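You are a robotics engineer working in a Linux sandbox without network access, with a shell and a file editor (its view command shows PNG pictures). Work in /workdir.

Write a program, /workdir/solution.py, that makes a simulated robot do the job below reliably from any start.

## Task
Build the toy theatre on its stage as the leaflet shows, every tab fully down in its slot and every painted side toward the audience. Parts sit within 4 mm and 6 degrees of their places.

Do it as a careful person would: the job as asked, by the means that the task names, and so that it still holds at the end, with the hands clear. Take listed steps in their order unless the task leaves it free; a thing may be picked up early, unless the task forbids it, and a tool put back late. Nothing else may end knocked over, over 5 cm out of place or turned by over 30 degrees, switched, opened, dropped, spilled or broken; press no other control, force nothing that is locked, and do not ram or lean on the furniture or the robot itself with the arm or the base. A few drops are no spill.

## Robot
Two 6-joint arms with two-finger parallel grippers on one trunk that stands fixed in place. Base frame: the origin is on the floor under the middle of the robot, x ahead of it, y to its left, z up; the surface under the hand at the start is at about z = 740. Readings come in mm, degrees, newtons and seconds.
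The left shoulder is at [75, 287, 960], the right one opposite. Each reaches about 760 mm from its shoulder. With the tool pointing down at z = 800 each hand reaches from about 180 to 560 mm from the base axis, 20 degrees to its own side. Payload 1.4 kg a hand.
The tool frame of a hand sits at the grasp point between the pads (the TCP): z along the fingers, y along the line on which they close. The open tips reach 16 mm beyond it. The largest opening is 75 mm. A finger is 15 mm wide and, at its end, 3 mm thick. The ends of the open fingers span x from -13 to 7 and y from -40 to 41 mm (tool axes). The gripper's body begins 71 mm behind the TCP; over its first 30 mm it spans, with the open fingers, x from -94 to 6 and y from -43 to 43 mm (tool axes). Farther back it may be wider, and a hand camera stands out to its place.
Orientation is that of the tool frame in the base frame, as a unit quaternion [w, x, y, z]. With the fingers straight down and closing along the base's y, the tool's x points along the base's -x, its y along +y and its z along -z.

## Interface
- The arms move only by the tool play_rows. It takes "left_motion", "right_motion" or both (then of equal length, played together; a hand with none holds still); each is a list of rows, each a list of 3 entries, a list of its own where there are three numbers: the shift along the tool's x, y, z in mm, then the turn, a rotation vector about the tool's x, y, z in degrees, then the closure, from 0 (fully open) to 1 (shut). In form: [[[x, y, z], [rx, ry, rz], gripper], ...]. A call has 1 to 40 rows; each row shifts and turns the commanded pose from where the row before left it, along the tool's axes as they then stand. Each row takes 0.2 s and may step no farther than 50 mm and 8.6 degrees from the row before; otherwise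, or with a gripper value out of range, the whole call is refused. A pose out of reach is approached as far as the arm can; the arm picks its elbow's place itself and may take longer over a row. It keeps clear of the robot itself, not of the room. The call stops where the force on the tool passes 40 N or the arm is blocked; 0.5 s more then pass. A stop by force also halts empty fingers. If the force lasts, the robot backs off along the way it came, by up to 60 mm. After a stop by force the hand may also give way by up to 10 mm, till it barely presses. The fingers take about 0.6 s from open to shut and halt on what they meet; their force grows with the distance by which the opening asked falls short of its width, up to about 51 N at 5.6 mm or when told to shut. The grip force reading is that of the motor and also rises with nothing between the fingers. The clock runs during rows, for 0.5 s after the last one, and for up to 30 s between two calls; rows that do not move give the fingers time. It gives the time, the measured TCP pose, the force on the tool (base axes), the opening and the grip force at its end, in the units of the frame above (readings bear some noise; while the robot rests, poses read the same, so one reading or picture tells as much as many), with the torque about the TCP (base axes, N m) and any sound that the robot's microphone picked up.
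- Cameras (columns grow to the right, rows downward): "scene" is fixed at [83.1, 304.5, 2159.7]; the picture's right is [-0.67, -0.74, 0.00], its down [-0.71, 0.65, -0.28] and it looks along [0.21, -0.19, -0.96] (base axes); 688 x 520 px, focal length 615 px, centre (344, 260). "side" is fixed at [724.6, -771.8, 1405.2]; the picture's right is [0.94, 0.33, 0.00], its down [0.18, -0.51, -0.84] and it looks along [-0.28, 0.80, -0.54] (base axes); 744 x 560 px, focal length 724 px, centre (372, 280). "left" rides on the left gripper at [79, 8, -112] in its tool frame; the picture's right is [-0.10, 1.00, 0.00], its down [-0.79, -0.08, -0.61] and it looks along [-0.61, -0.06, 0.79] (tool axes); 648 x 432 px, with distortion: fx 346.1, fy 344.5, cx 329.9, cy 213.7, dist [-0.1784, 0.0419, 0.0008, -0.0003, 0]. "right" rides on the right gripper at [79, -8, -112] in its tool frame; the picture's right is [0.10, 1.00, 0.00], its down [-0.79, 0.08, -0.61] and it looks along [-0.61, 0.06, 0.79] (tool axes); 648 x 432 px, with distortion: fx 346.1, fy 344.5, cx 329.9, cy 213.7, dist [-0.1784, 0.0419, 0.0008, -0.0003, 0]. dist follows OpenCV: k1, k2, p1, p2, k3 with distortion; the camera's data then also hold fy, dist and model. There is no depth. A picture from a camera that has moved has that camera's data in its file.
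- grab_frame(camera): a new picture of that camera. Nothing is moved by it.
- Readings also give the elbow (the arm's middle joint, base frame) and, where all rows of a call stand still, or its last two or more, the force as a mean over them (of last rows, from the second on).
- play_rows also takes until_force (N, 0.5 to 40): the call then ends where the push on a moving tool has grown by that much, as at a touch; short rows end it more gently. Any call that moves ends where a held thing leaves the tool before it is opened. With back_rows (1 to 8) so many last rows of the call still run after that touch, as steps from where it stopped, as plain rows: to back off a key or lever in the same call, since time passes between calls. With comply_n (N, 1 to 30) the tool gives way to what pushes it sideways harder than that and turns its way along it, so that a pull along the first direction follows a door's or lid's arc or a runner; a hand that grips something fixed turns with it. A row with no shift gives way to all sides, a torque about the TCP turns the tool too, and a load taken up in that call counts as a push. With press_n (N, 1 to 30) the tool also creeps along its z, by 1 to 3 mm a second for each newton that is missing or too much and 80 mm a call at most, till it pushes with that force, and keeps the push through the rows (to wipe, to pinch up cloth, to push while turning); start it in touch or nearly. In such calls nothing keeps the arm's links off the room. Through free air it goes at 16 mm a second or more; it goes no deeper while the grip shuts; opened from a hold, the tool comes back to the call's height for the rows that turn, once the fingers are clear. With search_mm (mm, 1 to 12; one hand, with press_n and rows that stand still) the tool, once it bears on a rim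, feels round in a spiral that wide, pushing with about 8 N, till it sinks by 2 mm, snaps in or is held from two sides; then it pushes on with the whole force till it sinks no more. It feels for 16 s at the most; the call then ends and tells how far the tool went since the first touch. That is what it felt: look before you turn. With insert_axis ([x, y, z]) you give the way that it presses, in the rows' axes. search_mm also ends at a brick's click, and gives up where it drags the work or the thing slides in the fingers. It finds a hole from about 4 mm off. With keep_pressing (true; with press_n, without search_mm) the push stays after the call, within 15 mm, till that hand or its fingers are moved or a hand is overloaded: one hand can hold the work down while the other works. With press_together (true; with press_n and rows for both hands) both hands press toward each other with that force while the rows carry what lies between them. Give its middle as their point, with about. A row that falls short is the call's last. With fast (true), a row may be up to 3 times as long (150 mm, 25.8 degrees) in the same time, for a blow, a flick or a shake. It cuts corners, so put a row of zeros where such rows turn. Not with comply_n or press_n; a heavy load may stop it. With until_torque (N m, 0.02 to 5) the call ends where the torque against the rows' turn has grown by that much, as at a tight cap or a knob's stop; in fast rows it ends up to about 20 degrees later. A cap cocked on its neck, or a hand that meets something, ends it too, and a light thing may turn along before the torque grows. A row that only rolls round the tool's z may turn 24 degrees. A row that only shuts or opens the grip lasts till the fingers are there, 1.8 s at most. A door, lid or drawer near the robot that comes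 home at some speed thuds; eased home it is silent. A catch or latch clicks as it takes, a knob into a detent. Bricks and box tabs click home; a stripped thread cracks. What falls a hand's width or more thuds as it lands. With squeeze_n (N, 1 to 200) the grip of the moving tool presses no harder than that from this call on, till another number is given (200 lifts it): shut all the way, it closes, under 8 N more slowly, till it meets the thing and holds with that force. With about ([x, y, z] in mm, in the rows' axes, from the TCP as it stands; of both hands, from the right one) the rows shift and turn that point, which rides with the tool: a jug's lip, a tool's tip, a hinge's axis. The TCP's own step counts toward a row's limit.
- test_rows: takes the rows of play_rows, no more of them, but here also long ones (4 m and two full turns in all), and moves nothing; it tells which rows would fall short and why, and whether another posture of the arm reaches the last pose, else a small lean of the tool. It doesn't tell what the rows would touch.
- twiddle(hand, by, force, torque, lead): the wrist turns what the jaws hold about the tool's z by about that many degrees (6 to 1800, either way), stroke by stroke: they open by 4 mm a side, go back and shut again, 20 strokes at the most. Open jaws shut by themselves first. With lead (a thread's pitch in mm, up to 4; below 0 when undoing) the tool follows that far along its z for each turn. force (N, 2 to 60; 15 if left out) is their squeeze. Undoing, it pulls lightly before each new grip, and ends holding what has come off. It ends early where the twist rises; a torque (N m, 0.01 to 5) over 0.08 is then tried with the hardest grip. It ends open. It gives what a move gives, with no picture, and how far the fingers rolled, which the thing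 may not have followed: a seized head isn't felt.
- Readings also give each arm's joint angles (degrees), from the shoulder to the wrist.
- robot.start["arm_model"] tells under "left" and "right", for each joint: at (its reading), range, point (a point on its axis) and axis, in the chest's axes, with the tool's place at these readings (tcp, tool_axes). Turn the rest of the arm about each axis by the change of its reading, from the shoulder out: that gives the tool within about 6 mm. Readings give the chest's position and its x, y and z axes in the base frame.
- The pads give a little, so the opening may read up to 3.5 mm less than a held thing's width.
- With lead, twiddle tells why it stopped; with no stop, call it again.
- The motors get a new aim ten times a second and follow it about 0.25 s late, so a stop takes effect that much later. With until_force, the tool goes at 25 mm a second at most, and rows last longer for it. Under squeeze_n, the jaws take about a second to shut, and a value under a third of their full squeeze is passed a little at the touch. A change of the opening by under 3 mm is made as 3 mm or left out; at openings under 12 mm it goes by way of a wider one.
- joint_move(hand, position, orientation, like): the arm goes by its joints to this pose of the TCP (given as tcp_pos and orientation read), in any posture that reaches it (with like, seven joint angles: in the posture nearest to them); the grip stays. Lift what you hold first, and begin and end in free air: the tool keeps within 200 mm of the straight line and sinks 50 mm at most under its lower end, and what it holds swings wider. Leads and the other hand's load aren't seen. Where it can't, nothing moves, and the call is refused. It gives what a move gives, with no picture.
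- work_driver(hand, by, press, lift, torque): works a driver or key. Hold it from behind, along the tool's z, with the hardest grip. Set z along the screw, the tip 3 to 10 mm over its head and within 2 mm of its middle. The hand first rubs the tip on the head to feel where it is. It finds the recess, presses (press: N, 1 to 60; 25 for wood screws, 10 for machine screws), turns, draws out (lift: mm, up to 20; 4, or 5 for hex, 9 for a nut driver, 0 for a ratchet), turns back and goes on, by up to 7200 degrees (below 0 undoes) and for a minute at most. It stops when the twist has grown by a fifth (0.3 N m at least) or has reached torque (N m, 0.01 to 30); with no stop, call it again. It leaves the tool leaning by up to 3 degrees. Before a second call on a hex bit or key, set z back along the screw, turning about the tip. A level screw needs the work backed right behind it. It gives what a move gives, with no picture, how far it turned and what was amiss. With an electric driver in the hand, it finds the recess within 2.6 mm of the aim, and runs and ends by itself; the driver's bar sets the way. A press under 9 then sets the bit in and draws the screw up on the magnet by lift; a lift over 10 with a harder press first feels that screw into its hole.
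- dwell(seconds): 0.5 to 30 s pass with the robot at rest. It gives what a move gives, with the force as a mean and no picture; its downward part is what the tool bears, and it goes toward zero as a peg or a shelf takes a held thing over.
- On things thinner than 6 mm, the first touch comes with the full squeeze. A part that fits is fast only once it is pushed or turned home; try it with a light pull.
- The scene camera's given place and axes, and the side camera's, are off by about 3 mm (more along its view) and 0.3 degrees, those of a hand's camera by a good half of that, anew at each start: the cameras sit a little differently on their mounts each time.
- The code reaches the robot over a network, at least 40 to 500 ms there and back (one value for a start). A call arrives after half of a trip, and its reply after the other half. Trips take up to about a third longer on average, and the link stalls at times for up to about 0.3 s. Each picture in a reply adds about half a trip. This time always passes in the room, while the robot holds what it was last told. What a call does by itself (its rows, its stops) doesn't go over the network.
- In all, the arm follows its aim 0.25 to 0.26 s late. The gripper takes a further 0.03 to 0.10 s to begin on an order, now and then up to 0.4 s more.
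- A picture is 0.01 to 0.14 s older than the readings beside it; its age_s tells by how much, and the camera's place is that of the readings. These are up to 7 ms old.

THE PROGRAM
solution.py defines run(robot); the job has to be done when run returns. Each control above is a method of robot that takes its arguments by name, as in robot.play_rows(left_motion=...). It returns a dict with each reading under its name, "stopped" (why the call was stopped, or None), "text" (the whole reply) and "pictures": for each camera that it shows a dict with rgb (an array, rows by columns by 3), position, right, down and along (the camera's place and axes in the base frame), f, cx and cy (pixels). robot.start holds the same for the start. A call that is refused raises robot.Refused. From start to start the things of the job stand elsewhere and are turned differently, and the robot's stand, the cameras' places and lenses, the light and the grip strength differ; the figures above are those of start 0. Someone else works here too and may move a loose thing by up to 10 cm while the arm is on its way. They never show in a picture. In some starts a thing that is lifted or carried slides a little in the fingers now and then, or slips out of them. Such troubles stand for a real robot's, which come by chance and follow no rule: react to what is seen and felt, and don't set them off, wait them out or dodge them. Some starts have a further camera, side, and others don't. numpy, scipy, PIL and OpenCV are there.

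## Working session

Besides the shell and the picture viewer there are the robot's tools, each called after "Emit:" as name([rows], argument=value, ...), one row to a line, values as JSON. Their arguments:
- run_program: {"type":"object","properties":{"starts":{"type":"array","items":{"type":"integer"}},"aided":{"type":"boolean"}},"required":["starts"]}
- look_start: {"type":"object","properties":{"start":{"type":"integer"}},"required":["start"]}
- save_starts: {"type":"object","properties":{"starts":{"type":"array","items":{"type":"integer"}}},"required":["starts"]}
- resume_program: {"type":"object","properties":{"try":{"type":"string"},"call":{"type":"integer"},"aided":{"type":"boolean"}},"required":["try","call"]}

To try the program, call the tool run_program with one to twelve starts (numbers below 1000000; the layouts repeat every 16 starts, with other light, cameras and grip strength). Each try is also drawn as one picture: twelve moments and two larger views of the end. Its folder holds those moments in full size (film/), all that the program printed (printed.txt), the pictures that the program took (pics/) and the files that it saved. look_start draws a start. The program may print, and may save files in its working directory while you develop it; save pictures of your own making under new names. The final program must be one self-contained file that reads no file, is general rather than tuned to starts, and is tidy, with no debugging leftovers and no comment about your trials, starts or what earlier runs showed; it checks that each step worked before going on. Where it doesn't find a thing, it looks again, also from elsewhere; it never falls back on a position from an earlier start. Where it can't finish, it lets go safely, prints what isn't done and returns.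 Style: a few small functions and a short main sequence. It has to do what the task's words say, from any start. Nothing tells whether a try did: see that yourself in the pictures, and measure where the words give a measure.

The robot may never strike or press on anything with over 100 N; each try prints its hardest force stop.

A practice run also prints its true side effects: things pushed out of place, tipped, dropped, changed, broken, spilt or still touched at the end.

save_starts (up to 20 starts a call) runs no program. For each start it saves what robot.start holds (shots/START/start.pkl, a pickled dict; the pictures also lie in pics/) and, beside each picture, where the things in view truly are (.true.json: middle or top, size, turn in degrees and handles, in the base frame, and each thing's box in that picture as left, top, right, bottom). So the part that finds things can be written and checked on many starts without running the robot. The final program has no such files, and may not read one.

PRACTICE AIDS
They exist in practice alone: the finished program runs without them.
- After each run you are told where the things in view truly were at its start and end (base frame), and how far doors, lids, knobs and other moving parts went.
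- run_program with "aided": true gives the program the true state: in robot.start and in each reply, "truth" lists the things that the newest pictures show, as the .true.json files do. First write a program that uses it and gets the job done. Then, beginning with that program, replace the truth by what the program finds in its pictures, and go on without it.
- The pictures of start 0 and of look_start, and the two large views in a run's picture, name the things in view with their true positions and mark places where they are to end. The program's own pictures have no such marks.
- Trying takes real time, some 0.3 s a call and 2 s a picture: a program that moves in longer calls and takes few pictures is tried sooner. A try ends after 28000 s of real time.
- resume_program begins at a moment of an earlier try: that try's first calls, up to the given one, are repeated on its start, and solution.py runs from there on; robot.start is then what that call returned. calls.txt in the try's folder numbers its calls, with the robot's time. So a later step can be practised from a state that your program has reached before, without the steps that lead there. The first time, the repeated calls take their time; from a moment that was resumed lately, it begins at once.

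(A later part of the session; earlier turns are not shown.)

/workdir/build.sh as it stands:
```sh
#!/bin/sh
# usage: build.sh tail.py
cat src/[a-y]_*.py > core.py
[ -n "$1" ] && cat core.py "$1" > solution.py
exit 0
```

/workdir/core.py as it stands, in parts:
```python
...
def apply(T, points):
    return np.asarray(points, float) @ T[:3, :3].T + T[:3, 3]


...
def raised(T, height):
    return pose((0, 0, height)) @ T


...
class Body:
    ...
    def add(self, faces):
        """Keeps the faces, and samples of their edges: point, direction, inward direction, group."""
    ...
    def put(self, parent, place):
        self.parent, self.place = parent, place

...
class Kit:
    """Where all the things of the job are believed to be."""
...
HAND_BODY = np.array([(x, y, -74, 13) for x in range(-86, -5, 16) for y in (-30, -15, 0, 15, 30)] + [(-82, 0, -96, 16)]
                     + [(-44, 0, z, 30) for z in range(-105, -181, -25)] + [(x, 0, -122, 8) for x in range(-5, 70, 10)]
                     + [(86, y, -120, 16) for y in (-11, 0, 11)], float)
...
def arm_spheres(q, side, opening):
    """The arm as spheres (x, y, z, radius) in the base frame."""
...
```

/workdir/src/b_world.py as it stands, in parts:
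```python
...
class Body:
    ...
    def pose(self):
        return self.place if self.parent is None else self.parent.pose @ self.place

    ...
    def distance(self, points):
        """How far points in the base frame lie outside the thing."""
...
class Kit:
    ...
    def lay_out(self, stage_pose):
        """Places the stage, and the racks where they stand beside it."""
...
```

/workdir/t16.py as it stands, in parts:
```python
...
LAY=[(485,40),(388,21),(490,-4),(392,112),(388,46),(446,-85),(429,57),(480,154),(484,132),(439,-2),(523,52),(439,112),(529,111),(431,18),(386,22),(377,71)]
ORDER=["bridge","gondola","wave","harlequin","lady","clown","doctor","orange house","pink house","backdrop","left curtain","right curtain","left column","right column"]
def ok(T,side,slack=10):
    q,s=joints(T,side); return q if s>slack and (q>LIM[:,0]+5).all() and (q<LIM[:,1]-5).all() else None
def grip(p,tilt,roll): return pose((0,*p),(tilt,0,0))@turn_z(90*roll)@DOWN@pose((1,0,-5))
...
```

```bash
cd /workdir && cat src/c_vision.py src/d_kin.py
```

```text
# ---------------------------------------------------------------- seeing

HIDDEN = -1


def camera_pose(picture):
    u, _, v = np.linalg.svd(np.array([picture["right"], picture["down"], picture["along"]]).T)
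    T = pose(picture["position"])
    T[:3, :3] = u @ v
    return T


def clip_near(corners, near=15.0):
    kept = []
    for a, b in zip(np.roll(corners, 1, 0), corners):
        if (a[2] < near) != (b[2] < near):
            kept.append(a + (b - a) * (near - a[2]) / (b[2] - a[2]))
        if b[2] >= near:
            kept.append(b)
    return np.array(kept)


class View:
    """An undistorted picture, with the pose of its camera and the robot (as spheres) at that moment."""

    def __init__(self, picture, camera, things, spheres):
        self.pose, self.things, self.spheres = camera, things, spheres
        rgb, self.f = picture["rgb"], picture["f"]
        lens = np.array(picture.get("dist", np.zeros(5)), float)
        self.size = (np.array(rgb.shape[1::-1]) * (1.3 if lens.any() else 1)).astype(int)
        self.centre = self.size / 2
        given = np.array([[self.f, 0, picture["cx"]], [0, picture.get("fy", self.f), picture["cy"]], [0, 0, 1]])
        plain = np.array([[self.f, 0, self.centre[0]], [0, self.f, self.centre[1]], [0, 0, 1]])
        u, v = cv2.initUndistortRectifyMap(given, lens, None, plain, tuple(self.size), cv2.CV_32FC1)
        self.image = cv2.remap(rgb.astype(np.float32), u, v, cv2.INTER_CUBIC, borderMode=cv2.BORDER_REPLICATE)
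        self.outside = (u < 2) | (v < 2) | (u > rgb.shape[1] - 3) | (v > rgb.shape[0] - 3)

    def project(self, local):
        return local[..., :2] / np.maximum(local[..., 2:], 1) * self.f + self.centre

    def lookup(self, table, pixels):
        u, v = np.moveaxis(np.clip(np.rint(pixels), 0, self.size - 1).astype(int), -1, 0)
        return table[v, u]

    def robot_nearness(self):
        """1 / depth of the robot in each pixel."""
        nearness = np.zeros(self.outside.shape, np.float32)
        local = apply(inv(self.pose), self.spheres[:, :3])
        for i in np.argsort(-local[:, 2]):
            radius, (u, v) = max(self.spheres[i, 3], 5), self.project(local[i])
            if local[i, 2] > max(radius, 30) and abs(u) + abs(v) < 4000:
                cv2.circle(nearness, (int(u), int(v)), int(self.f * radius / local[i, 2]), 1 / (local[i, 2] - 4), -1)
        return nearness

    def render(self):
        """Which face of which thing each pixel should show."""
        nearness = self.robot_nearness()
        labels = np.where(nearness > 0, HIDDEN, 0).astype(np.int16)
        for index, thing in enumerate(self.things):
            T = inv(self.pose) @ thing.pose
            for corners, normal, group in thing.faces:
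                corners, normal = apply(T, corners), T[:3, :3] @ normal
                if normal @ corners[0] < -1e-6 and corners[:, 2].max() > 15:
                    self.draw(corners, normal / (normal @ corners[0]), 10 * index + group + 1, labels, nearness)
        labels[self.outside] = HIDDEN
        labels[[0, -1]] = labels[:, [0, -1]] = HIDDEN
        return labels

    def draw(self, corners, plane, label, labels, nearness):
        pixels = self.project(corners if corners[:, 2].min() > 15 else clip_near(corners))
        low, high = np.clip([pixels.min(0), pixels.max(0) + 2], 0, self.size).astype(int)
        if (high > low).all():
            window = np.s_[low[1]:high[1], low[0]:high[0]]
            inside = cv2.fillPoly(np.zeros((high - low)[::-1], np.uint8), [((pixels - low) * 16).astype(np.int32)], 1, shift=4)
            u, v = [(np.arange(low[i], high[i]) - self.centre[i]) / self.f * plane[i] for i in (0, 1)]
            near = np.clip(u + v[:, None] + plane[2], 1 / corners[:, 2].max(), 1 / max(corners[:, 2].min(), 15))
            front = (inside > 0) & (near.astype(np.float32) > nearness[window])
            labels[window][front], nearness[window][front] = label, near[front]

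    def outward(self, T, samples):
        """Pixels of edge samples, and the directions in the picture that lead out of their faces."""
        pixels, ahead, inner = [self.project(apply(T, samples[:, :3] + 0.2 * step))
                                for step in (0, samples[:, 3:6], samples[:, 6:9])]
        normals = unit(ahead - pixels) @ [[0, 1], [-1, 0]]
        return pixels, normals * np.sign(((pixels - inner) * normals).sum(1))[:, None]

    def edges(self, body):
        """The clear edge samples of a body and of what stands on it, in its frame, each with a weight."""
        labels, found = self.render(), []
        for index, thing in enumerate(self.things):
            if body in (thing, thing.parent):
                T = inv(self.pose) @ thing.pose
                pixels, normals = self.outward(T, thing.samples)
                a, b, c, d = [self.lookup(labels, pixels + k * normals) for k in (-2.2, -1.0, 1.4, 2.6)]
                clear = (b == 10 * index + thing.samples[:, 9] + 1) & (a == b) & (b != c) & (c == d) & (c != HIDDEN)
                samples = thing.samples[clear & (apply(T, thing.samples[:, :3])[:, 2] > 30)]
                S = pose() if thing is body else thing.place
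                points = apply(S, samples[:, :3])
                weights = np.ones(len(points)) if thing is body else 0.3 / (1 + np.abs(points[:, 2]) / 15) ** 2
                found.append(np.c_[points, samples[:, 3:6] @ S[:3, :3].T, samples[:, 6:9] @ S[:3, :3].T, samples[:, 9], weights])
        return np.vstack(found)

    def measure(self, T, samples, reach):
        """Where the picture has an edge near each sample: pixels, normals, and whether there is one."""
        pixels, normals = self.outward(T, samples)
        across = np.arange(-reach - 1.5, reach + 1.6, 0.5)
        spots = pixels[:, None] + across[:, None] * normals[:, None]
        along = (normals @ [[0, 1], [-1, 0]])[:, None]
        profile = sum(cv2.remap(self.image, (spots + k * along).astype(np.float32), None, cv2.INTER_CUBIC) for k in (-1, 0, 1)) / 3
        step, offsets = profile[:, 3:] - profile[:, :-3], (across[3:] + across[:-3]) / 2
        strength = np.where(samples[:, 9:10] == Body.SLOT, step.sum(2) / 1.73, norm(step, axis=2))
        best = np.clip((strength * np.exp(-0.5 * (offsets / reach) ** 2)).argmax(1), 1, len(offsets) - 2)
        a, b, c = [strength[np.arange(len(best)), best + k] for k in (-1, 0, 1)]
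        offset = offsets[best] + 0.5 * np.clip(0.5 * (a - c) / np.minimum(a - 2 * b + c, -1e-3), -1, 1)
        return pixels + offset[:, None] * normals, normals, b > 4 + 0.06 * profile.mean((1, 2))

    def search(self, body, grid, blur):
        """The move of the body, out of a grid of moves, that lays its edges best on those of the picture."""
        samples = self.edges(body)
        samples = samples[::len(samples) // 400 + 1]
        image = cv2.GaussianBlur(np.log(np.maximum(self.image, 0) + 25), (0, 0), 0.8)
        du, dv = cv2.Sobel(image, -1, 1, 0, scale=1 / 8), cv2.Sobel(image, -1, 0, 1, scale=1 / 8)
        uu, uv, vv = [(a * b).sum(2) for a, b in ((du, du), (du, dv), (dv, dv))]
        usable = ~self.outside & (self.robot_nearness() < 1 / 150)
        T = inv(self.pose) @ body.pose
        normals = self.outward(T, samples)[1]
        sectors = np.rint(np.arctan2(normals[:, 1], normals[:, 0]) / (np.pi / 8)).astype(int) % 8
        moves, scores = (T @ grid).astype(np.float32), np.zeros(len(grid))
        for sector in np.unique(sectors):
            c, s = np.cos(sector * np.pi / 4), np.sin(sector * np.pi / 4)
            response = np.maximum(float(c) * (uu - vv) + float(2 * s) * uv, 0) / (uu + vv + 0.0015)
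            response = cv2.GaussianBlur(response ** 2, (0, 0), blur)
            response = (response - cv2.blur(response, (21, 21))) * usable
            for sample in samples[sectors == sector]:
                local = moves[:, :3, :3] @ sample[:3].astype(np.float32) + moves[:, :3, 3]
                scores += self.lookup(response, self.project(local)) * np.sqrt(sample[10])
        return grid[scores.argmax()]


class Fit:
    """Moves a body till its edges lie on those in the views; spread says how far it may be from expected."""

    def __init__(self, views, body, expected, spread):
        for reaches in ((5, 3.5), (2.5, 2, 2)):
            edges = [(view, view.edges(body)) for view in views]
            for reach in reaches:
                seen = [(view, samples, *view.measure(inv(view.pose) @ body.pose, samples, reach))
                        for view, samples in edges if len(samples)]
                for _ in range(4):
                    self.step(body, seen, reach / 5, twist(inv(expected) @ body.place), np.array(spread, float))

    def step(self, body, seen, tolerance, off, spread):
        H, g = np.diag(spread ** -2), off / spread ** 2
        self.count, total = 0, 1e-6
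        for view, samples, pixels, normals, found in seen:
            T = inv(view.pose) @ body.pose
            local = apply(T, samples[:, :3])
            misses = ((view.project(local) - pixels) * normals).sum(1)
            pull = np.c_[normals, -(normals * local[:, :2]).sum(1) / local[:, 2]] * (view.f / local[:, 2:]) @ T[:3, :3]
            J = np.c_[pull, np.radians(np.cross(samples[:, :3], pull))]
            weights = found * samples[:, 10] / (tolerance ** 2 + misses ** 2) / 4
            H, g = H + J.T * weights @ J, g + J.T @ (weights * misses)
            self.count += samples[found & (np.abs(misses) < 0.8), 10].sum()
            total += samples[:, 10].sum()
        move = -np.linalg.solve(H, g)
        body.place = body.place @ pose(move[:3], move[3:])
        self.share, self.doubt = self.count / total, np.sqrt(np.diag(inv(H)))


# ---------------------------------------------------------------- the arms' geometry

JOINTS = [0, 1, 3, 4, 5, 6]
UPPER_ARM, FOREARM, WRIST, HAND = 264.0, (-60.0, 0, 245.0), 74.0, (44.0, 0, 166.3)
OPENING = 75.0
DOWN = turn_y(180)


def links(q, side):
    """Frames of the shoulder, elbow, the three wrist joints and the tool; side is 1 (left) or -1."""
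    shoulder = pose((60, 300 * side, 960), (0, 0, -side * q[0])) @ pose((20, 0, 0), (0, q[1], 0))
    elbow = shoulder @ pose((0, 0, UPPER_ARM), (0, q[2], 0))
    pitch = elbow @ pose(FOREARM, (0, q[3], 0))
    yaw = pitch @ pose((0, 0, WRIST), (side * (90 - q[4]), 0, 0))
    return shoulder, elbow, pitch, yaw, yaw @ turn_z(-side * q[5]) @ pose(HAND)


def joints(T, side):
    """Joint angles for a tool pose, and the reach in mm that is left over."""
    R = T[:3, :3]
    wrist = T[:3, 3] - R @ HAND - (60, 300 * side, 960)
    heading = np.arctan2(wrist[1], wrist[0])
    c, s = np.cos(heading), np.sin(heading)
    R = np.array([[c, s, 0], [-s, c, 0], [0, 0, 1]]) @ R
    pitch = np.arctan2(R[0, 2], R[2, 2]) % (2 * np.pi)
    c, s = np.cos(pitch), np.sin(pitch)
    roll = np.arctan2(s * R[2, 1] - c * R[0, 1], c * R[0, 0] - s * R[2, 0])
    out, up = np.hypot(wrist[0], wrist[1]) - 20 - WRIST * s, wrist[2] - WRIST * c
    span, forearm = np.hypot(out, up), np.hypot(FOREARM[0], FOREARM[2])
    bend = np.arccos(min(1, max(-1, (span ** 2 - UPPER_ARM ** 2 - forearm ** 2) / (2 * UPPER_ARM * forearm))))
    shoulder = np.arctan2(out, up) - np.arctan2(forearm * np.sin(bend), UPPER_ARM + forearm * np.cos(bend))
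    elbow = bend + np.arctan2(-FOREARM[0], FOREARM[2])
    q = [-side * heading, shoulder, elbow, pitch - shoulder - elbow, np.pi / 2 + side * np.arcsin(R[1, 2]), -side * roll]
    return np.degrees(q), UPPER_ARM + forearm - span


def finger_points():
    """Points on the inner and outer faces of a finger whose pad lies in the plane y = 0."""
    points = []
    for z in (16, 8, 0, -9, -18, -27, -36, -45, -54):
        back = np.interp(-z, (-16, 37, 54), (-5, -55, -92))
        thick = np.interp(-z, (-16, 13, 50), (2.6, 7.6, 24.5))
        for x in np.linspace(7, back, int((7 - back) / 10) + 2):
            points += [(x, y, z, 0) for y in np.linspace(max(0, -z / 16), thick, int(thick / 12) + 2)]
    return np.array(points)


FINGER = finger_points()
HAND_BODY = np.array([(x, y, -74, 13) for x in range(-86, -5, 16) for y in (-30, -15, 0, 15, 30)] + [(-82, 0, -96, 16)]
                     + [(-44, 0, z, 30) for z in range(-105, -181, -25)] + [(x, 0, -122, 8) for x in range(-5, 70, 10)]
                     + [(86, y, -120, 16) for y in (-11, 0, 11)], float)


def moved(T, spheres):
    return np.c_[apply(T, spheres[:, :3]), spheres[:, 3]]


def hand_spheres(opening):
    finger = FINGER + (0, opening / 2, 0, 0)
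    carriages = [(x, y * (opening / 2 + 14), -62, 10) for x in range(-83, 0, 16) for y in (1, -1)]
    return np.vstack([finger, finger * (1, -1, 1, 1), carriages, HAND_BODY])


def arm_spheres(q, side, opening):
    """The arm as spheres (x, y, z, radius) in the base frame."""
    shoulder, elbow, pitch, yaw, tool = links(q, side)
    share = np.linspace(0, 1, 7)[:, None]
    limbs = [np.c_[a + share * (b - a), np.full(7, 38)] for a, b in (
        (apply(shoulder, (0, 0, 70)), elbow[:3, 3]), (apply(elbow, (-60, 0, 0)), pitch[:3, 3]))]
    motor = np.array([(-50, 0, WRIST, 32), (-72, 0, WRIST, 34), (-45, 0, 40, 25)], float)
    return np.vstack([moved(tool, hand_spheres(opening)), moved(pitch, motor), *limbs])
```

```bash
cd /workdir && cat src/e_arm.py src/f_cell.py src/g_survey.py
```

```text
# ---------------------------------------------------------------- moving an arm

FRICTION = np.array([0.25, 0.7, 0.55, 0.35, 0.35, 0.45])   # by how much each joint trails its command


class Arm:
    """One arm. Its joint angles and poses are the true ones as far as known: readings plus offsets."""

    def __init__(self, robot, name, side):
        self.robot, self.name, self.side = robot, name, side
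        self.limits = np.array(robot.start["arm_model"][name]["range"], float)[JOINTS]
        self.offsets, self.trim, self.way, self.eye = np.zeros(6), np.zeros(6), np.zeros(6), None
        self.read(robot.start)
        self.command, self.asked = self.reading, self.opening
        self.eye = inv(self.reading) @ camera_pose(robot.start["pictures"][name])

    def read(self, reply):
        w, x, y, z = reply[self.name + "_orientation"]
        self.reading = pose(reply[self.name + "_tcp_pos"], Rotation.from_quat([x, y, z, w]).as_rotvec(degrees=True))
        self.opening = reply[self.name + "_grip_width"]
        self.adjust(self.offsets, self.eye)

    def adjust(self, offsets, eye):
        self.offsets, self.eye = offsets, eye
        self.q = joints(self.reading, self.side)[0] + offsets
        self.pose = links(self.q, self.side)[-1]

    def spheres(self):
        return arm_spheres(self.q, self.side, self.opening)

    def solve(self, T, spare=2.0):
        """Joint angles for a tool pose, or None if it isn't within reach with so much to spare."""
        q, slack = joints(T, self.side)
        room = np.minimum(q - self.offsets - self.limits[:, 0], self.limits[:, 1] - q + self.offsets).min()
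        return q if slack > spare and room > 2 + spare / 3 and slack < 390 else None

    def need(self, T):
        q = self.solve(T, 0.5)
        if q is None:
            raise Trouble("a place is out of reach")
        return q

    def play(self, commands, **options):
        """Commands these joint angles, one to a row; returns why the arm stopped early, if it did."""
        rows, T = [], self.command
        for q in commands:
            goal = links(np.clip(q - self.offsets, self.limits[:, 0] + 0.5, self.limits[:, 1] - 0.5), self.side)[-1]
            move = twist(inv(T) @ goal)
            count = int(max(norm(move[:3]) / 48, norm(move[3:]) / 8.3)) + 1
            for left in range(count, 0, -1):
                step = twist(inv(T) @ goal) / left
                rows.append([step[:3].tolist(), step[3:].tolist(), float(np.clip(1 - self.asked / OPENING, 0, 1))])
                T = T @ pose(step[:3], step[3:])
        for first in range(0, len(rows), 40):
            reply = self.robot.play_rows(**{self.name + "_motion": rows[first:first + 40]}, **options)
            self.read(reply)
            reason = reply["stopped"] or next((key for key in reply if "out of reach" in key), None)
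            if reason:
                self.command = self.reading
                return reason
        self.command = T

    def follow(self, path, **options):
        """Runs along joint angles, commanding each joint ahead by its friction."""
        commands, previous = [], self.q
        for q in path:
            self.way = np.clip(self.way + (q - previous) / 0.15, -1, 1)
            commands.append(q + self.way * FRICTION)
            previous = q
        return self.play(commands, **options)

    def line(self, start, end, step):
        """Joint angles along a straight line between tool poses."""
        move = twist(inv(start) @ end)
        count = int(max(norm(move[:3]), 4 * norm(move[3:])) / step) + 1
        return [self.need(start @ pose(move[:3] * i / count, move[3:] * i / count)) for i in range(1, count + 1)]

    def glide(self, T, step=8):
        return self.follow(self.line(self.pose, T, step))

    def settle(self, T, run_up=10):
        """Comes down on a pose with every joint sliding, so that friction leaves a known error."""
        q, above = self.need(T), self.need(raised(T, run_up))
        self.way = np.where(np.abs(q - above) > 0.01, np.sign(q - above), 1)
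        lead = self.way * FRICTION + self.trim
        stop = self.play([above - self.way * (FRICTION + 0.45)] * 3 + [
            above + (q - above) * t + lead - self.way * max(0, 0.45 - 0.7 * t) for t in (0.25, 0.5, 0.75, 1)])
        self.aim = T, lead
        self.trim = np.clip(self.trim - 0.6 * (self.q - q), -0.8, 0.8)
        return stop

    def sink(self, depth):
        """Goes on down from where the arm last settled."""
        T, lead = self.aim
        self.aim = raised(T, -depth), lead
        return self.play([q + lead for q in self.line(T, self.aim[0], 3.5)])

    def grip(self, opening):
        self.asked = opening
        row = [[0, 0, 0], [0, 0, 0], float(np.clip(1 - opening / OPENING, 0, 1))]
        self.read(self.robot.play_rows(**{self.name + "_motion": [row] * 3}))


# ---------------------------------------------------------------- both arms among the things

BOARD_SPREAD = (5, 5, 5, 1, 1, 1.5)


def eye_pose(position, target):
    """A hand camera's pose that shows the target in the part of the picture that the fingers leave free."""
    along = unit(np.subtract(target, position))
    right = unit(np.cross((0, 0, 1), along))
    T = pose(position)
    T[:3, :3] = np.c_[right, np.cross(along, right), along]
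    return T @ turn_x(-20)


class Cell:
    """The robot and the kit: looking, and getting about without touching anything."""

    def __init__(self, robot):
        self.robot, self.kit = robot, Kit()
        self.arms = {1: Arm(robot, "left", 1), -1: Arm(robot, "right", -1)}

    def view(self, arm=None):
        name = arm.name if arm else "scene"
        picture = self.robot.grab_frame(camera=name)["pictures"][name]
        spheres = np.vstack([each.spheres() for each in self.arms.values()])
        return View(picture, arm.pose @ arm.eye if arm else camera_pose(picture), self.kit.things, spheres)

    def locate(self, view, thing):
        """Finds a board anew in a view, near where it was."""
        before = levelled(thing.place, thing.first[2, 3])
        for span in (0, 12, 40):
            thing.place = before
            if span:
                thing.place = before @ view.search(thing, pose_grid((span, span, 0, 0, 0, span / 6), (1.5, 1.5, 1, 1, 1, 1)), 1.5)
            fit = Fit([view], thing, thing.place, BOARD_SPREAD)
            if fit.count > 50 and fit.share > 0.62:
                return fit
        thing.place = before
        raise Trouble(f"the {thing.name} is not seen where it was")

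    def anchor(self, view, thing):
        """Corrects the view's own pose by a board that it shows."""
        known = thing.place
        self.locate(view, thing)
        view.pose, view.spheres = known @ inv(thing.place) @ view.pose, moved(known @ inv(thing.place), view.spheres)
        thing.place = known

    def held(self, arm):
        return next((thing for thing in self.kit.things if thing.parent is arm), None)

    def clearance(self, arm, q, opening, without=(), load=True, enough=40):
        """The least distance between the arm in this posture, with what it holds, and everything else."""
        spheres, part = arm_spheres(q, arm.side, opening), self.held(arm)
        if part and load:
            points = apply(links(q, arm.side)[-1] @ part.place, part.samples[::5, :3])
            spheres = np.vstack([spheres, np.c_[points, np.zeros(len(points))]])
        other, own = self.arms[-arm.side].spheres(), spheres[(spheres[:, 3] > 0) | (np.arange(len(spheres)) % 4 == 0)]
        other = other[(other[:, 3] > 0) | (np.arange(len(other)) % 4 == 0)]
        least = min(enough, (cdist(own[:, :3], other[:, :3]) - own[:, 3:] - other[:, 3]).min() - 15)
        for thing in self.kit.things + self.kit.room:
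            if thing is not part and thing not in without:
                least = min(least, (thing.distance(spheres[:, :3]) - spheres[:, 3]).min())
        return least

    def lifts(self, arm, T, opening):
        """Free ways straight up from a tool pose, as lists of joint angles."""
        ways, way = [], []
        for height in range(0, 181, 15):
            q = arm.solve(raised(T, height), 0.5)
            if q is None or height and self.clearance(arm, q, opening, load=False) < 1:
                break
            way = way + [q]
            ways.append(way)
        return ways[:3] + ways[3:-1:2] + ways[3:][-1:]

    def route(self, arm, T, opening):
        """A way to a tool pose: straight up, across by the joints, perhaps with one turn, and straight down."""
        def stretch(a, b):
            count = int(np.abs(b - a) @ (8, 8, 7, 4, 3, 2) / 22) + 1
            return [a + (b - a) * i / count for i in range(1, count + 1)]

        def room(a, b, least):
            key = (a.tobytes(), b.tobytes())
            if key not in known:
                known[key] = 40
                for q in [a] + stretch(a, b):
                    known[key] = min(known[key], self.clearance(arm, q, opening))
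                    if known[key] < least:
                        break
            return known[key]

        known, ways = {}, []
        ups, downs = self.lifts(arm, arm.pose, opening) or [[arm.q]], self.lifts(arm, T, opening)
        middle = links((arm.q + arm.need(T)) / 2, arm.side)[-1]
        middle[:3, 3] = (arm.pose[:3, 3] + T[:3, 3]) / 2
        turns = [arm.solve(pose((-back, 0, up)) @ middle) for back in (0, 60, 130, 200) for up in (30, 90, 160, 230)]
        for up, down in itertools.product(ups, downs):
            for turn in [[]] + [[q] for q in turns + [arm.need(home(arm.side))] if q is not None]:
                corners = [up[-1], *turn, down[-1]]
                length = np.abs(np.diff(corners, axis=0)).sum() + 4 * (len(up) + len(down) + len(turn))
                ways.append((length, up, corners, down))
        best, path = 6, None
        for _, up, corners, down in sorted(ways, key=lambda way: way[0]):
            if all(room(a, a, best) > best for a in corners) and all(room(a, b, best) > best for a, b in zip(corners, corners[1:])):
                best = min(room(a, b, best) for a, b in zip(corners, corners[1:])) + 3
                path = up[1:] + sum([stretch(a, b) for a, b in zip(corners, corners[1:])], []) + down[-2::-1]
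                if best > 24:
                    break
        if path is None:
            raise Trouble("there is no free way")
        return path

    def travel(self, arm, T, opening=None):
        if opening is not None:
            arm.asked = opening
        path = self.route(arm, T, max(arm.asked, arm.opening))
        stop = arm.follow(path + path[-1:])
        if stop:
            raise Trouble(stop)

    def withdraw(self, arm):
        if norm(arm.pose[:3, 3] - home(arm.side)[:3, 3]) > 40:
            self.travel(arm, home(arm.side))


def home(side):
    return pose((270, 400 * side, 1020), (0, -10, 0)) @ DOWN


# ---------------------------------------------------------------- finding the kit, and the arms' own errors

def clear_view(cell):
    """Takes both hands up and out to their sides."""
    for arm in sorted(cell.arms.values(), key=lambda arm: -arm.side * arm.pose[1, 3]):
        goal = home(arm.side)
        up = [q for q in (arm.solve(raised(arm.pose, h)) for h in np.arange(0, 1020 - arm.pose[2, 3], 20)) if q is not None]
        start = up[-1] if up else arm.q
        arm.follow(up + list(np.linspace(start, arm.need(goal), int(np.abs(start - arm.need(goal)).max() / 4) + 2)))
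        x, y, z, w = Rotation.from_matrix(goal[:3, :3]).as_quat()
        arm.read(cell.robot.joint_move(hand=arm.name, position=goal[:3, 3].tolist(), orientation=[w, x, y, z]))
        arm.command = goal


def find_stage(cell):
    kit = cell.kit
    for _ in range(3):
        view = cell.view()
        kit.lay_out(pose((450, 0, STAGE_TOP)))
        kit.stage.place = kit.stage.place @ view.search(kit.stage, pose_grid((170, 260, 0, 0, 0, 8), (4, 4, 1, 1, 1, 2)), 1.5)
        fit = Fit([view], kit.stage, kit.stage.place, (8, 8, 0.5, 0.1, 0.1, 3))
        if fit.share > 0.5:
            return kit.lay_out(levelled(kit.stage.place, STAGE_TOP))
    raise Trouble("the stage is not seen")


def sighting(cell, arm):
    """The arm's joint readings and its camera's pose as seen from the stage, or None."""
    view, stage = cell.view(arm), cell.kit.stage
    known = stage.place
    pivot = inv(known) @ view.pose
    stage.place = known @ view.search(stage, pivot @ pose_grid((0, 0, 0, 9, 9, 6), (1, 1, 1, 0.5, 0.5, 1.5)) @ inv(pivot), 2)
    Fit([view], stage, stage.place, (20, 20, 20, 5, 5, 5))
    fit = Fit([view], stage, stage.place, (20, 20, 20, 5, 5, 5))
    seen, stage.place = inv(stage.place) @ view.pose, known
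    return (arm, arm.q - arm.offsets, seen) if fit.count > 200 and fit.share > 0.65 else None


def calibrate(cell):
    """Looks at the stage from several postures, and works out the joints' offsets and the cameras' places."""
    kit, sightings = cell.kit, []
    stage, eyes = kit.stage.place, {side: arm.eye for side, arm in cell.arms.items()}

    def misfit(x):
        errors = [x / np.r_[6, 6, 4, 1, np.tile([2.5] * 6 + [1.6] * 3 + [0.2] * 3, 2)]]
        for arm, q, seen in sightings:
            own = x[4:16] if arm.side > 0 else x[16:]
            camera = links(q + own[:6], arm.side)[-1] @ pose(own[6:9], own[9:]) @ eyes[arm.side]
            errors.append(twist(inv(stage @ pose(x[:3], (0, 0, x[3])) @ seen) @ camera) / (0.8, 0.8, 0.8, 0.15, 0.15, 0.15))
        return np.concatenate(errors)

    for side, arm in cell.arms.items():
        for x, y, z, tilt, pitch, roll in ((-70, 60, 210, 0, -10, 0), (-50, 70, 190, 10, 0, -90), (-20, 20, 150, 40, 0, -90),
                                           (-60, -20, 150, 10, 0, 80), (-150, 110, 150, 15, -25, -20), (0, 130, 180, 25, 0, -90),
                                           (-90, 40, 110, 5, 0, -90)):
            T = stage @ pose((x, y * side, z)) @ turn_x(-tilt * side) @ turn_y(pitch) @ turn_z(roll * side) @ DOWN
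            T = next((T for T in (pose((-back, 0, 0)) @ T for back in range(0, 150, 20)) if arm.solve(T, 20) is not None), None)
            if T is not None and cell.clearance(arm, arm.need(T), 20) > 30:
                cell.travel(arm, T, 20)
                sightings += filter(None, [sighting(cell, arm)])
                found = least_squares(misfit, np.zeros(28), loss="soft_l1", f_scale=2).x
                for each, own in zip(cell.arms.values(), (found[4:16], found[16:])):
                    each.adjust(own[:6], pose(own[6:9], own[9:]) @ eyes[each.side])
                kit.lay_out(stage @ pose(found[:3], (0, 0, found[3])))
        if sum(each is arm for each, _, _ in sightings) < 3:
            raise Trouble("a hand camera does not find the stage")
        cell.withdraw(arm)
    return found, misfit(found)
```

View /workdir/start0/pics/000_side.png

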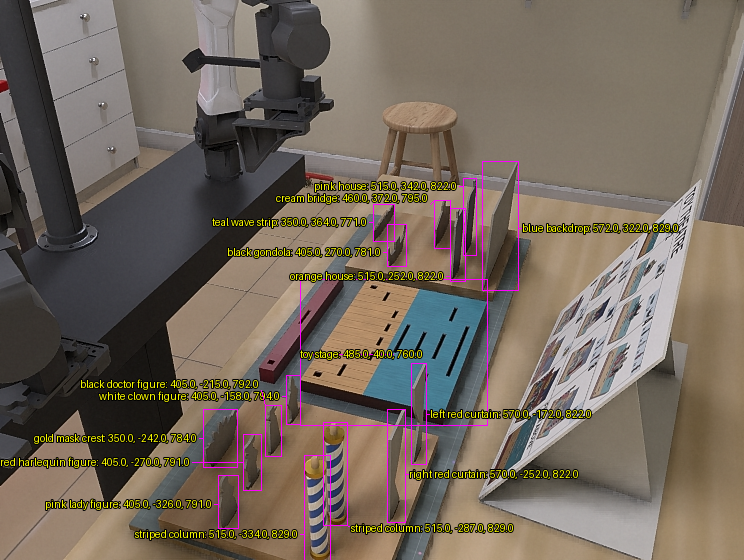

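```bash
cd /workdir && ls; ls runs | tail -20; cat dbg.py; cat t16.py
```

```text
build.sh
cal13.pkl
cam13.pkl
core.py
dbg.py
e10.py
e9.py
geo.py
kin.py
layouts.txt
lib0.py
lib1.py
pics
runs
shots
solution.py
src
start0
t1.py
t10.py
t11.py
t12.py
t13.py
t14.py
t15.py
t16.py
t17.py
t18.py
t2.py
t3.py
t4.py
t5.py
t6.py
t7.py
t8.py
t9.py
v
views13.pkl
vis.py
002_start1
003_start0
004_start13
005_start13
006_start13
007_start13
008_start13
009_start13
010_start13
import numpy as np, cv2, pickle, time
from core import *
np.set_printoptions(precision=2,suppress=True,linewidth=200)
def overlay(view,bodies,scale=1.5,crop=None,gain=1.4):
    im=cv2.resize(np.clip(view.image*gain,0,255).astype('u1'),None,fx=scale,fy=scale,interpolation=cv2.INTER_CUBIC)[...,::-1].copy()
    for b in bodies:
        s=view.edges(b)
        if not len(s): continue
        T=inv(view.pose)@b.pose; m,n,ok=view.measure(T,s,2); p=view.project(apply(T,s[:,:3])); e=np.abs(((p-m)*n).sum(1))
        for (u,v),o,ee in zip(p,ok,e):
            cv2.circle(im,(int(((u+.5)*scale-.5)*16),int(((v+.5)*scale-.5)*16)),14,(0,255,0) if o and ee<.8 else (0,0,255) if o else (255,0,255),-1,cv2.LINE_AA,4)
    if crop is not None: im=im[int(crop[1]*scale):int(crop[3]*scale),int(crop[0]*scale):int(crop[2]*scale)]
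    return im
def sheet(ims,n):
    H=max(a.shape[0] for a in ims);W=max(a.shape[1] for a in ims); ims=[np.pad(a,((0,H-a.shape[0]),(0,W-a.shape[1]),(0,0))) for a in ims]
    ims+= [ims[0]*0]*(-len(ims)%n)
    return np.vstack([np.hstack(ims[i:i+n]) for i in range(0,len(ims),n)])
def plane(view,o,a,b,na,nb):
    A,B=np.meshgrid(np.arange(na),np.arange(nb)); P=np.array(o,float)+A[...,None]*np.array(a,float)+B[...,None]*np.array(b,float)
    return np.clip(cv2.remap(view.image,view.project(apply(inv(view.pose),P)).astype('f4'),None,cv2.INTER_CUBIC),0,255).astype('u1')[...,::-1].copy()
from dbg import *
import sys
LIM=np.array([[-148,173],[-88,118],[2,175],[-88,88],[2,178],[-118,118.]])
LAY=[(485,40),(388,21),(490,-4),(392,112),(388,46),(446,-85),(429,57),(480,154),(484,132),(439,-2),(523,52),(439,112),(529,111),(431,18),(386,22),(377,71)]
ORDER=["bridge","gondola","wave","harlequin","lady","clown","doctor","orange house","pink house","backdrop","left curtain","right curtain","left column","right column"]
def ok(T,side,slack=10):
    q,s=joints(T,side); return q if s>slack and (q>LIM[:,0]+5).all() and (q<LIM[:,1]-5).all() else None
def grip(p,tilt,roll): return pose((0,*p),(tilt,0,0))@turn_z(90*roll)@DOWN@pose((1,0,-5))
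def usable(part,P,G,side,obst):
    T=P@G; q=ok(T,side)
    if q is None or ok(raised(T,28),side,4) is None or ok(T@pose((0,0,-45)),side,4) is None: return False
    for w in (part.thickness,part.thickness+14):
        S=arm_spheres(q,side,w)
        if min((o.distance(S[:,:3])-S[:,3]).min() for o in obst)<4: return False
    return True
def options(kit,part,P,obst,sides=(1,-1)):
    r=set()
    for side in sides:
      for roll in (1,-1):
        for tilt in range(-80,81,10):
          for p in part.pinches:
            G=grip(p,tilt,roll); B=apply(G,HAND_BODY[:,:3]); o=part.parent,part.place; part.put(None,pose()); d=(part.distance(B)-HAND_BODY[:,3]).min(); part.put(*o)
            if d>4 and usable(part,P,G,side,obst): r.add((side,roll,tilt,p))
    return r
if __name__=='__main__':
  for li in map(int,sys.argv[1:]):
    x,y=LAY[li]; print('layout',li,x,y)
    kit=Kit(); kit.beam.place=pose((0,0,-500))
    table=Body('t',board(1000,3000,30),pose((x+260,0,749)))
    for n in ORDER:
        part=kit.parts[n]; obst=[t for t in kit.things if t is not part]+[table]; src={};dst={}
        for d in (0,20,40,60,80,100):
            kit.lay_out(pose((x-d,y,771))); src[d]=options(kit,part,part.pose,obst)
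            if d<=60: dst[d]=options(kit,part,kit.stage.pose@part.goal[1],obst)
        line=[]
        for ds in dst:
            need=[dr for dr in src if src[dr]&dst[ds]]
            line.append('%s'%(need[0] if need else '-'))
        c=src[40]&dst[20]
        print('  %-14s'%n,'rack drag needed at stage drag 0/20/40/60:',line,'| pick from',min([d for d in src if src[d]],default='-'),'put from',min([d for d in dst if dst[d]],default='-'),min(c,key=lambda o:abs(o[2])) if c else '')
        part.put(*part.goal)
```

```bash
cd /workdir && ./build.sh && cat > t19.py <<'E'
from t16 import *
def opts(kit,part,P,obst):
    r={}
    pin=list(part.pinches)
    if part.name=='backdrop': pin+=[(s*96,z) for s in(1,-1) for z in (126,110,70,50)]
    if 'house' in part.name: pin+=[(s*16,z) for s in (1,-1) for z in (85,60)]
    if 'curtain' in part.name: pin+=[(s*6,z) for s in (1,-1) for z in (112,100,80)]
    for side in (1,-1):
      for roll in (1,-1):
        for tilt in range(-100,101,10):
          for p in pin:
            G=grip(p,tilt,roll); B=apply(G,HAND_BODY[:,:3]); o=part.parent,part.place; part.put(None,pose()); d=(part.distance(B)-HAND_BODY[:,3]).min(); part.put(*o)
            T=P@G; q=ok(T,side,6)
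            if d<4 or q is None or ok(raised(T,25),side,2) is None: continue
            S=arm_spheres(q,side,part.thickness+8)
            if min((o.distance(S[:,:3])-S[:,3]).min() for o in obst)<3: continue
            r.setdefault((side,roll),set()).add(tilt)
    return {k:(min(v),max(v)) for k,v in r.items()}
for li in map(int,sys.argv[1:]):
    x,y=LAY[li]; print('layout',li,x,y)
    kit=Kit(); kit.beam.place=pose((0,0,-500)); kit.lay_out(pose((x,y,771)))
    for n in ORDER:
        part=kit.parts[n]; obst=[t for t in kit.things if t is not part]+kit.room
        if n in('bridge','wave','gondola','orange house','pink house','backdrop','left curtain','right curtain'):
            print('  %-14s'%n,'pick',opts(kit,part,part.pose,obst),'| put',opts(kit,part,kit.stage.pose@part.goal[1],obst))
        part.put(*part.goal)
E
time python3 t19.py 0 2 7 8 10 12 5
```

```text
layout 0 485 40
  bridge         pick {(1, 1): (-50, 50), (1, -1): (-40, 40)} | put {(1, 1): (-40, 0), (1, -1): (-60, -20), (-1, 1): (40, 60)}
  gondola        pick {(1, 1): (-40, 40), (1, -1): (-50, 40)} | put {(1, 1): (-40, -20), (1, -1): (-60, -20), (-1, 1): (30, 60)}
  wave           pick {(1, 1): (-40, 10), (1, -1): (-10, 40), (-1, 1): (60, 60)} | put {(1, 1): (-30, 0), (1, -1): (-10, 10), (-1, 1): (10, 10)}
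  orange house   pick {(1, 1): (-20, 40), (1, -1): (-50, 30), (-1, 1): (80, 80)} | put {(1, 1): (-10, -10), (1, -1): (-30, -10), (-1, 1): (60, 80)}
  pink house     pick {(1, 1): (-30, 60), (1, -1): (-40, 50)} | put {(-1, 1): (30, 80), (-1, -1): (10, 20)}
  backdrop       pick {} | put {(1, 1): (-80, -30), (1, -1): (-80, -40), (-1, 1): (60, 70), (-1, -1): (40, 40)}
  left curtain   pick {(-1, 1): (30, 70)} | put {(1, 1): (-80, 10), (1, -1): (-80, 20), (-1, 1): (30, 60)}
  right curtain  pick {} | put {(1, -1): (-70, -20), (-1, 1): (0, 90), (-1, -1): (20, 60)}
layout 2 490 -4
  bridge         pick {(1, 1): (-50, 50), (1, -1): (-50, 40)} | put {(1, 1): (-30, -10), (1, -1): (-60, -40), (-1, 1): (30, 60), (-1, -1): (10, 40)}
  gondola        pick {(1, 1): (-40, 30), (1, -1): (-50, 40), (-1, 1): (50, 50)} | put {(1, -1): (-60, -30), (-1, 1): (30, 60)}
  wave           pick {(1, 1): (-40, 10), (1, -1): (-10, 40), (-1, 1): (60, 60)} | put {(1, 1): (-30, -20), (1, -1): (-10, -10), (-1, 1): (0, 10), (-1, -1): (10, 40)}
  orange house   pick {(1, 1): (-20, 20), (1, -1): (-60, 20), (-1, 1): (70, 80)} | put {(1, -1): (-30, -20), (-1, 1): (50, 80)}
  pink house     pick {(1, 1): (-50, 50), (1, -1): (-50, 40)} | put {(-1, 1): (20, 80), (-1, -1): (10, 20)}
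  backdrop       pick {} | put {(1, 1): (-80, -30), (1, -1): (-90, -50), (-1, 1): (60, 70), (-1, -1): (40, 40)}
  left curtain   pick {} | put {(1, 1): (-80, 0), (1, -1): (-80, 10), (-1, 1): (30, 60)}
  right curtain  pick {} | put {(1, -1): (-70, -30), (-1, 1): (-10, 80), (-1, -1): (0, 80)}
layout 7 480 154
  bridge         pick {(1, 1): (-30, 60), (1, -1): (-10, 40)} | put {(1, 1): (-40, 20), (1, -1): (-60, 10), (-1, 1): (60, 60)}
  gondola        pick {(1, 1): (-40, 50), (1, -1): (-20, 40)} | put {(1, 1): (-30, 20), (1, -1): (-60, 10), (-1, 1): (50, 60)}
  wave           pick {(1, 1): (-40, 60), (1, -1): (-10, 40)} | put {(1, 1): (-30, 10), (1, -1): (-10, 20)}
  orange house   pick {(1, 1): (-20, 70), (1, -1): (-30, 60)} | put {(1, 1): (-10, 20), (1, -1): (-30, 10), (-1, 1): (80, 80)}
  pink house     pick {(1, 1): (0, 80), (1, -1): (-10, 60)} | put {(1, 1): (-50, -10), (1, -1): (-30, -20), (-1, 1): (50, 80)}
  backdrop       pick {(1, 1): (50, 70)} | put {(1, 1): (-40, -30), (1, -1): (-70, -50)}
  left curtain   pick {(-1, 1): (40, 70)} | put {(1, 1): (-70, 30), (1, -1): (-60, 40), (-1, 1): (60, 60)}
  right curtain  pick {(1, -1): (-80, -70), (-1, 1): (30, 70), (-1, -1): (10, 40)} | put {(1, 1): (-50, -20), (1, -1): (-70, 10), (-1, 1): (20, 90)}
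layout 8 484 132
  bridge         pick {(1, 1): (-30, 60), (1, -1): (-20, 40)} | put {(1, 1): (-40, 20), (1, -1): (-60, 0), (-1, 1): (60, 60)}
  gondola        pick {(1, 1): (-40, 50), (1, -1): (-30, 40)} | put {(1, 1): (-30, 10), (1, -1): (-60, 10), (-1, 1): (50, 60)}
  wave           pick {(1, 1): (-40, 60), (1, -1): (-10, 40)} | put {(1, 1): (-30, 10), (1, -1): (-10, 10)}
  orange house   pick {(1, 1): (-20, 60), (1, -1): (-30, 60)} | put {(1, 1): (-10, 10), (1, -1): (-30, 0), (-1, 1): (80, 80)}
  pink house     pick {(1, 1): (-10, 80), (1, -1): (-20, 60)} | put {(1, 1): (-50, -10), (1, -1): (-30, -30), (-1, 1): (40, 80)}
  backdrop       pick {} | put {(1, 1): (-40, -30), (1, -1): (-70, -60), (-1, 1): (70, 70)}
  left curtain   pick {(-1, 1): (40, 70)} | put {(1, 1): (-70, 30), (1, -1): (-60, 40), (-1, 1): (50, 60)}
  right curtain  pick {(1, -1): (-80, -80), (-1, 1): (30, 70), (-1, -1): (20, 40)} | put {(1, 1): (-50, -30), (1, -1): (-70, 0), (-1, 1): (10, 90)}
layout 10 523 52
  bridge         pick {(1, 1): (-40, 60), (1, -1): (-40, 40)} | put {(1, 1): (-40, -20), (1, -1): (-60, -50), (-1, 1): (60, 60)}
  gondola        pick {(1, 1): (-40, 40), (1, -1): (-50, 40)} | put {(1, 1): (-40, -20), (1, -1): (-60, -30), (-1, 1): (50, 60)}
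  wave           pick {(1, 1): (-40, 10), (1, -1): (-10, 40)} | put {(1, 1): (-30, 10), (1, -1): (-10, 0)}
  orange house   pick {(1, 1): (-20, 20), (1, -1): (-40, 10)} | put {(-1, 1): (80, 80)}
  pink house     pick {(1, 1): (0, 50), (1, -1): (-10, 40)} | put {(-1, 1): (50, 80)}
  backdrop       pick {} | put {}
  left curtain   pick {} | put {(1, 1): (-80, 10), (1, -1): (-80, 10), (-1, 1): (40, 60)}
  right curtain  pick {} | put {(1, -1): (-70, -20), (-1, 1): (10, 90), (-1, -1): (20, 60)}
layout 12 529 111
  bridge         pick {(1, 1): (-30, 60), (1, -1): (-30, 40)} | put {(1, 1): (-40, -20), (1, -1): (-60, -50)}
  gondola        pick {(1, 1): (-40, 50), (1, -1): (-40, 40)} | put {(1, 1): (-30, -20), (1, -1): (-60, -20), (-1, 1): (60, 60)}
  wave           pick {(1, 1): (-40, 60), (1, -1): (-10, 40)} | put {(1, 1): (-30, 10), (1, -1): (-10, 10)}
  orange house   pick {(1, 1): (0, 30), (1, -1): (-20, 30)} | put {}
  pink house     pick {(1, 1): (10, 70), (1, -1): (0, 60)} | put {(1, 1): (-50, -50), (-1, 1): (60, 80)}
  backdrop       pick {} | put {}
  left curtain   pick {} | put {(1, 1): (-70, 30), (1, -1): (-70, 30), (-1, 1): (60, 60)}
  right curtain  pick {} | put {(1, -1): (-70, -10), (-1, 1): (20, 90)}
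layout 5 446 -85
  bridge         pick {(1, 1): (-60, 40), (1, -1): (-60, 50), (-1, 1): (40, 60)} | put {(1, -1): (-60, -40), (-1, 1): (-10, 60), (-1, -1): (-10, 50)}
  gondola        pick {(1, 1): (-40, 0), (1, -1): (-50, 40), (-1, 1): (20, 50)} | put {(1, -1): (-60, -30), (-1, 1): (10, 60), (-1, -1): (10, 40)}
  wave           pick {(1, 1): (-40, 10), (1, -1): (-60, 40), (-1, 1): (60, 60)} | put {(1, -1): (-10, -10), (-1, 1): (-20, 10), (-1, -1): (-10, 30)}
  orange house   pick {(1, 1): (-20, 10), (1, -1): (-70, 10), (-1, 1): (40, 80)} | put {(1, -1): (-30, -20), (-1, 1): (20, 80), (-1, -1): (30, 40)}
  pink house     pick {(1, 1): (-70, 30), (1, -1): (-70, 30), (-1, 1): (60, 80)} | put {(-1, 1): (-10, 80), (-1, -1): (-20, 20)}
  backdrop       pick {(1, 1): (-40, 20), (1, -1): (-60, 10), (-1, 1): (50, 70)} | put {(1, 1): (-40, -30), (1, -1): (-90, -40), (-1, 1): (10, 70), (-1, -1): (0, 40)}
  left curtain   pick {(-1, 1): (-10, 40), (-1, -1): (-30, 20)} | put {(1, -1): (-90, 0), (-1, 1): (0, 60)}
  right curtain  pick {(-1, 1): (-50, 20), (-1, -1): (-60, 10)} | put {(1, -1): (-70, -30), (-1, 1): (-40, 70), (-1, -1): (-20, 80)}
real	0m27.004s
user	0m27.135s
sys	0m0.032s
```

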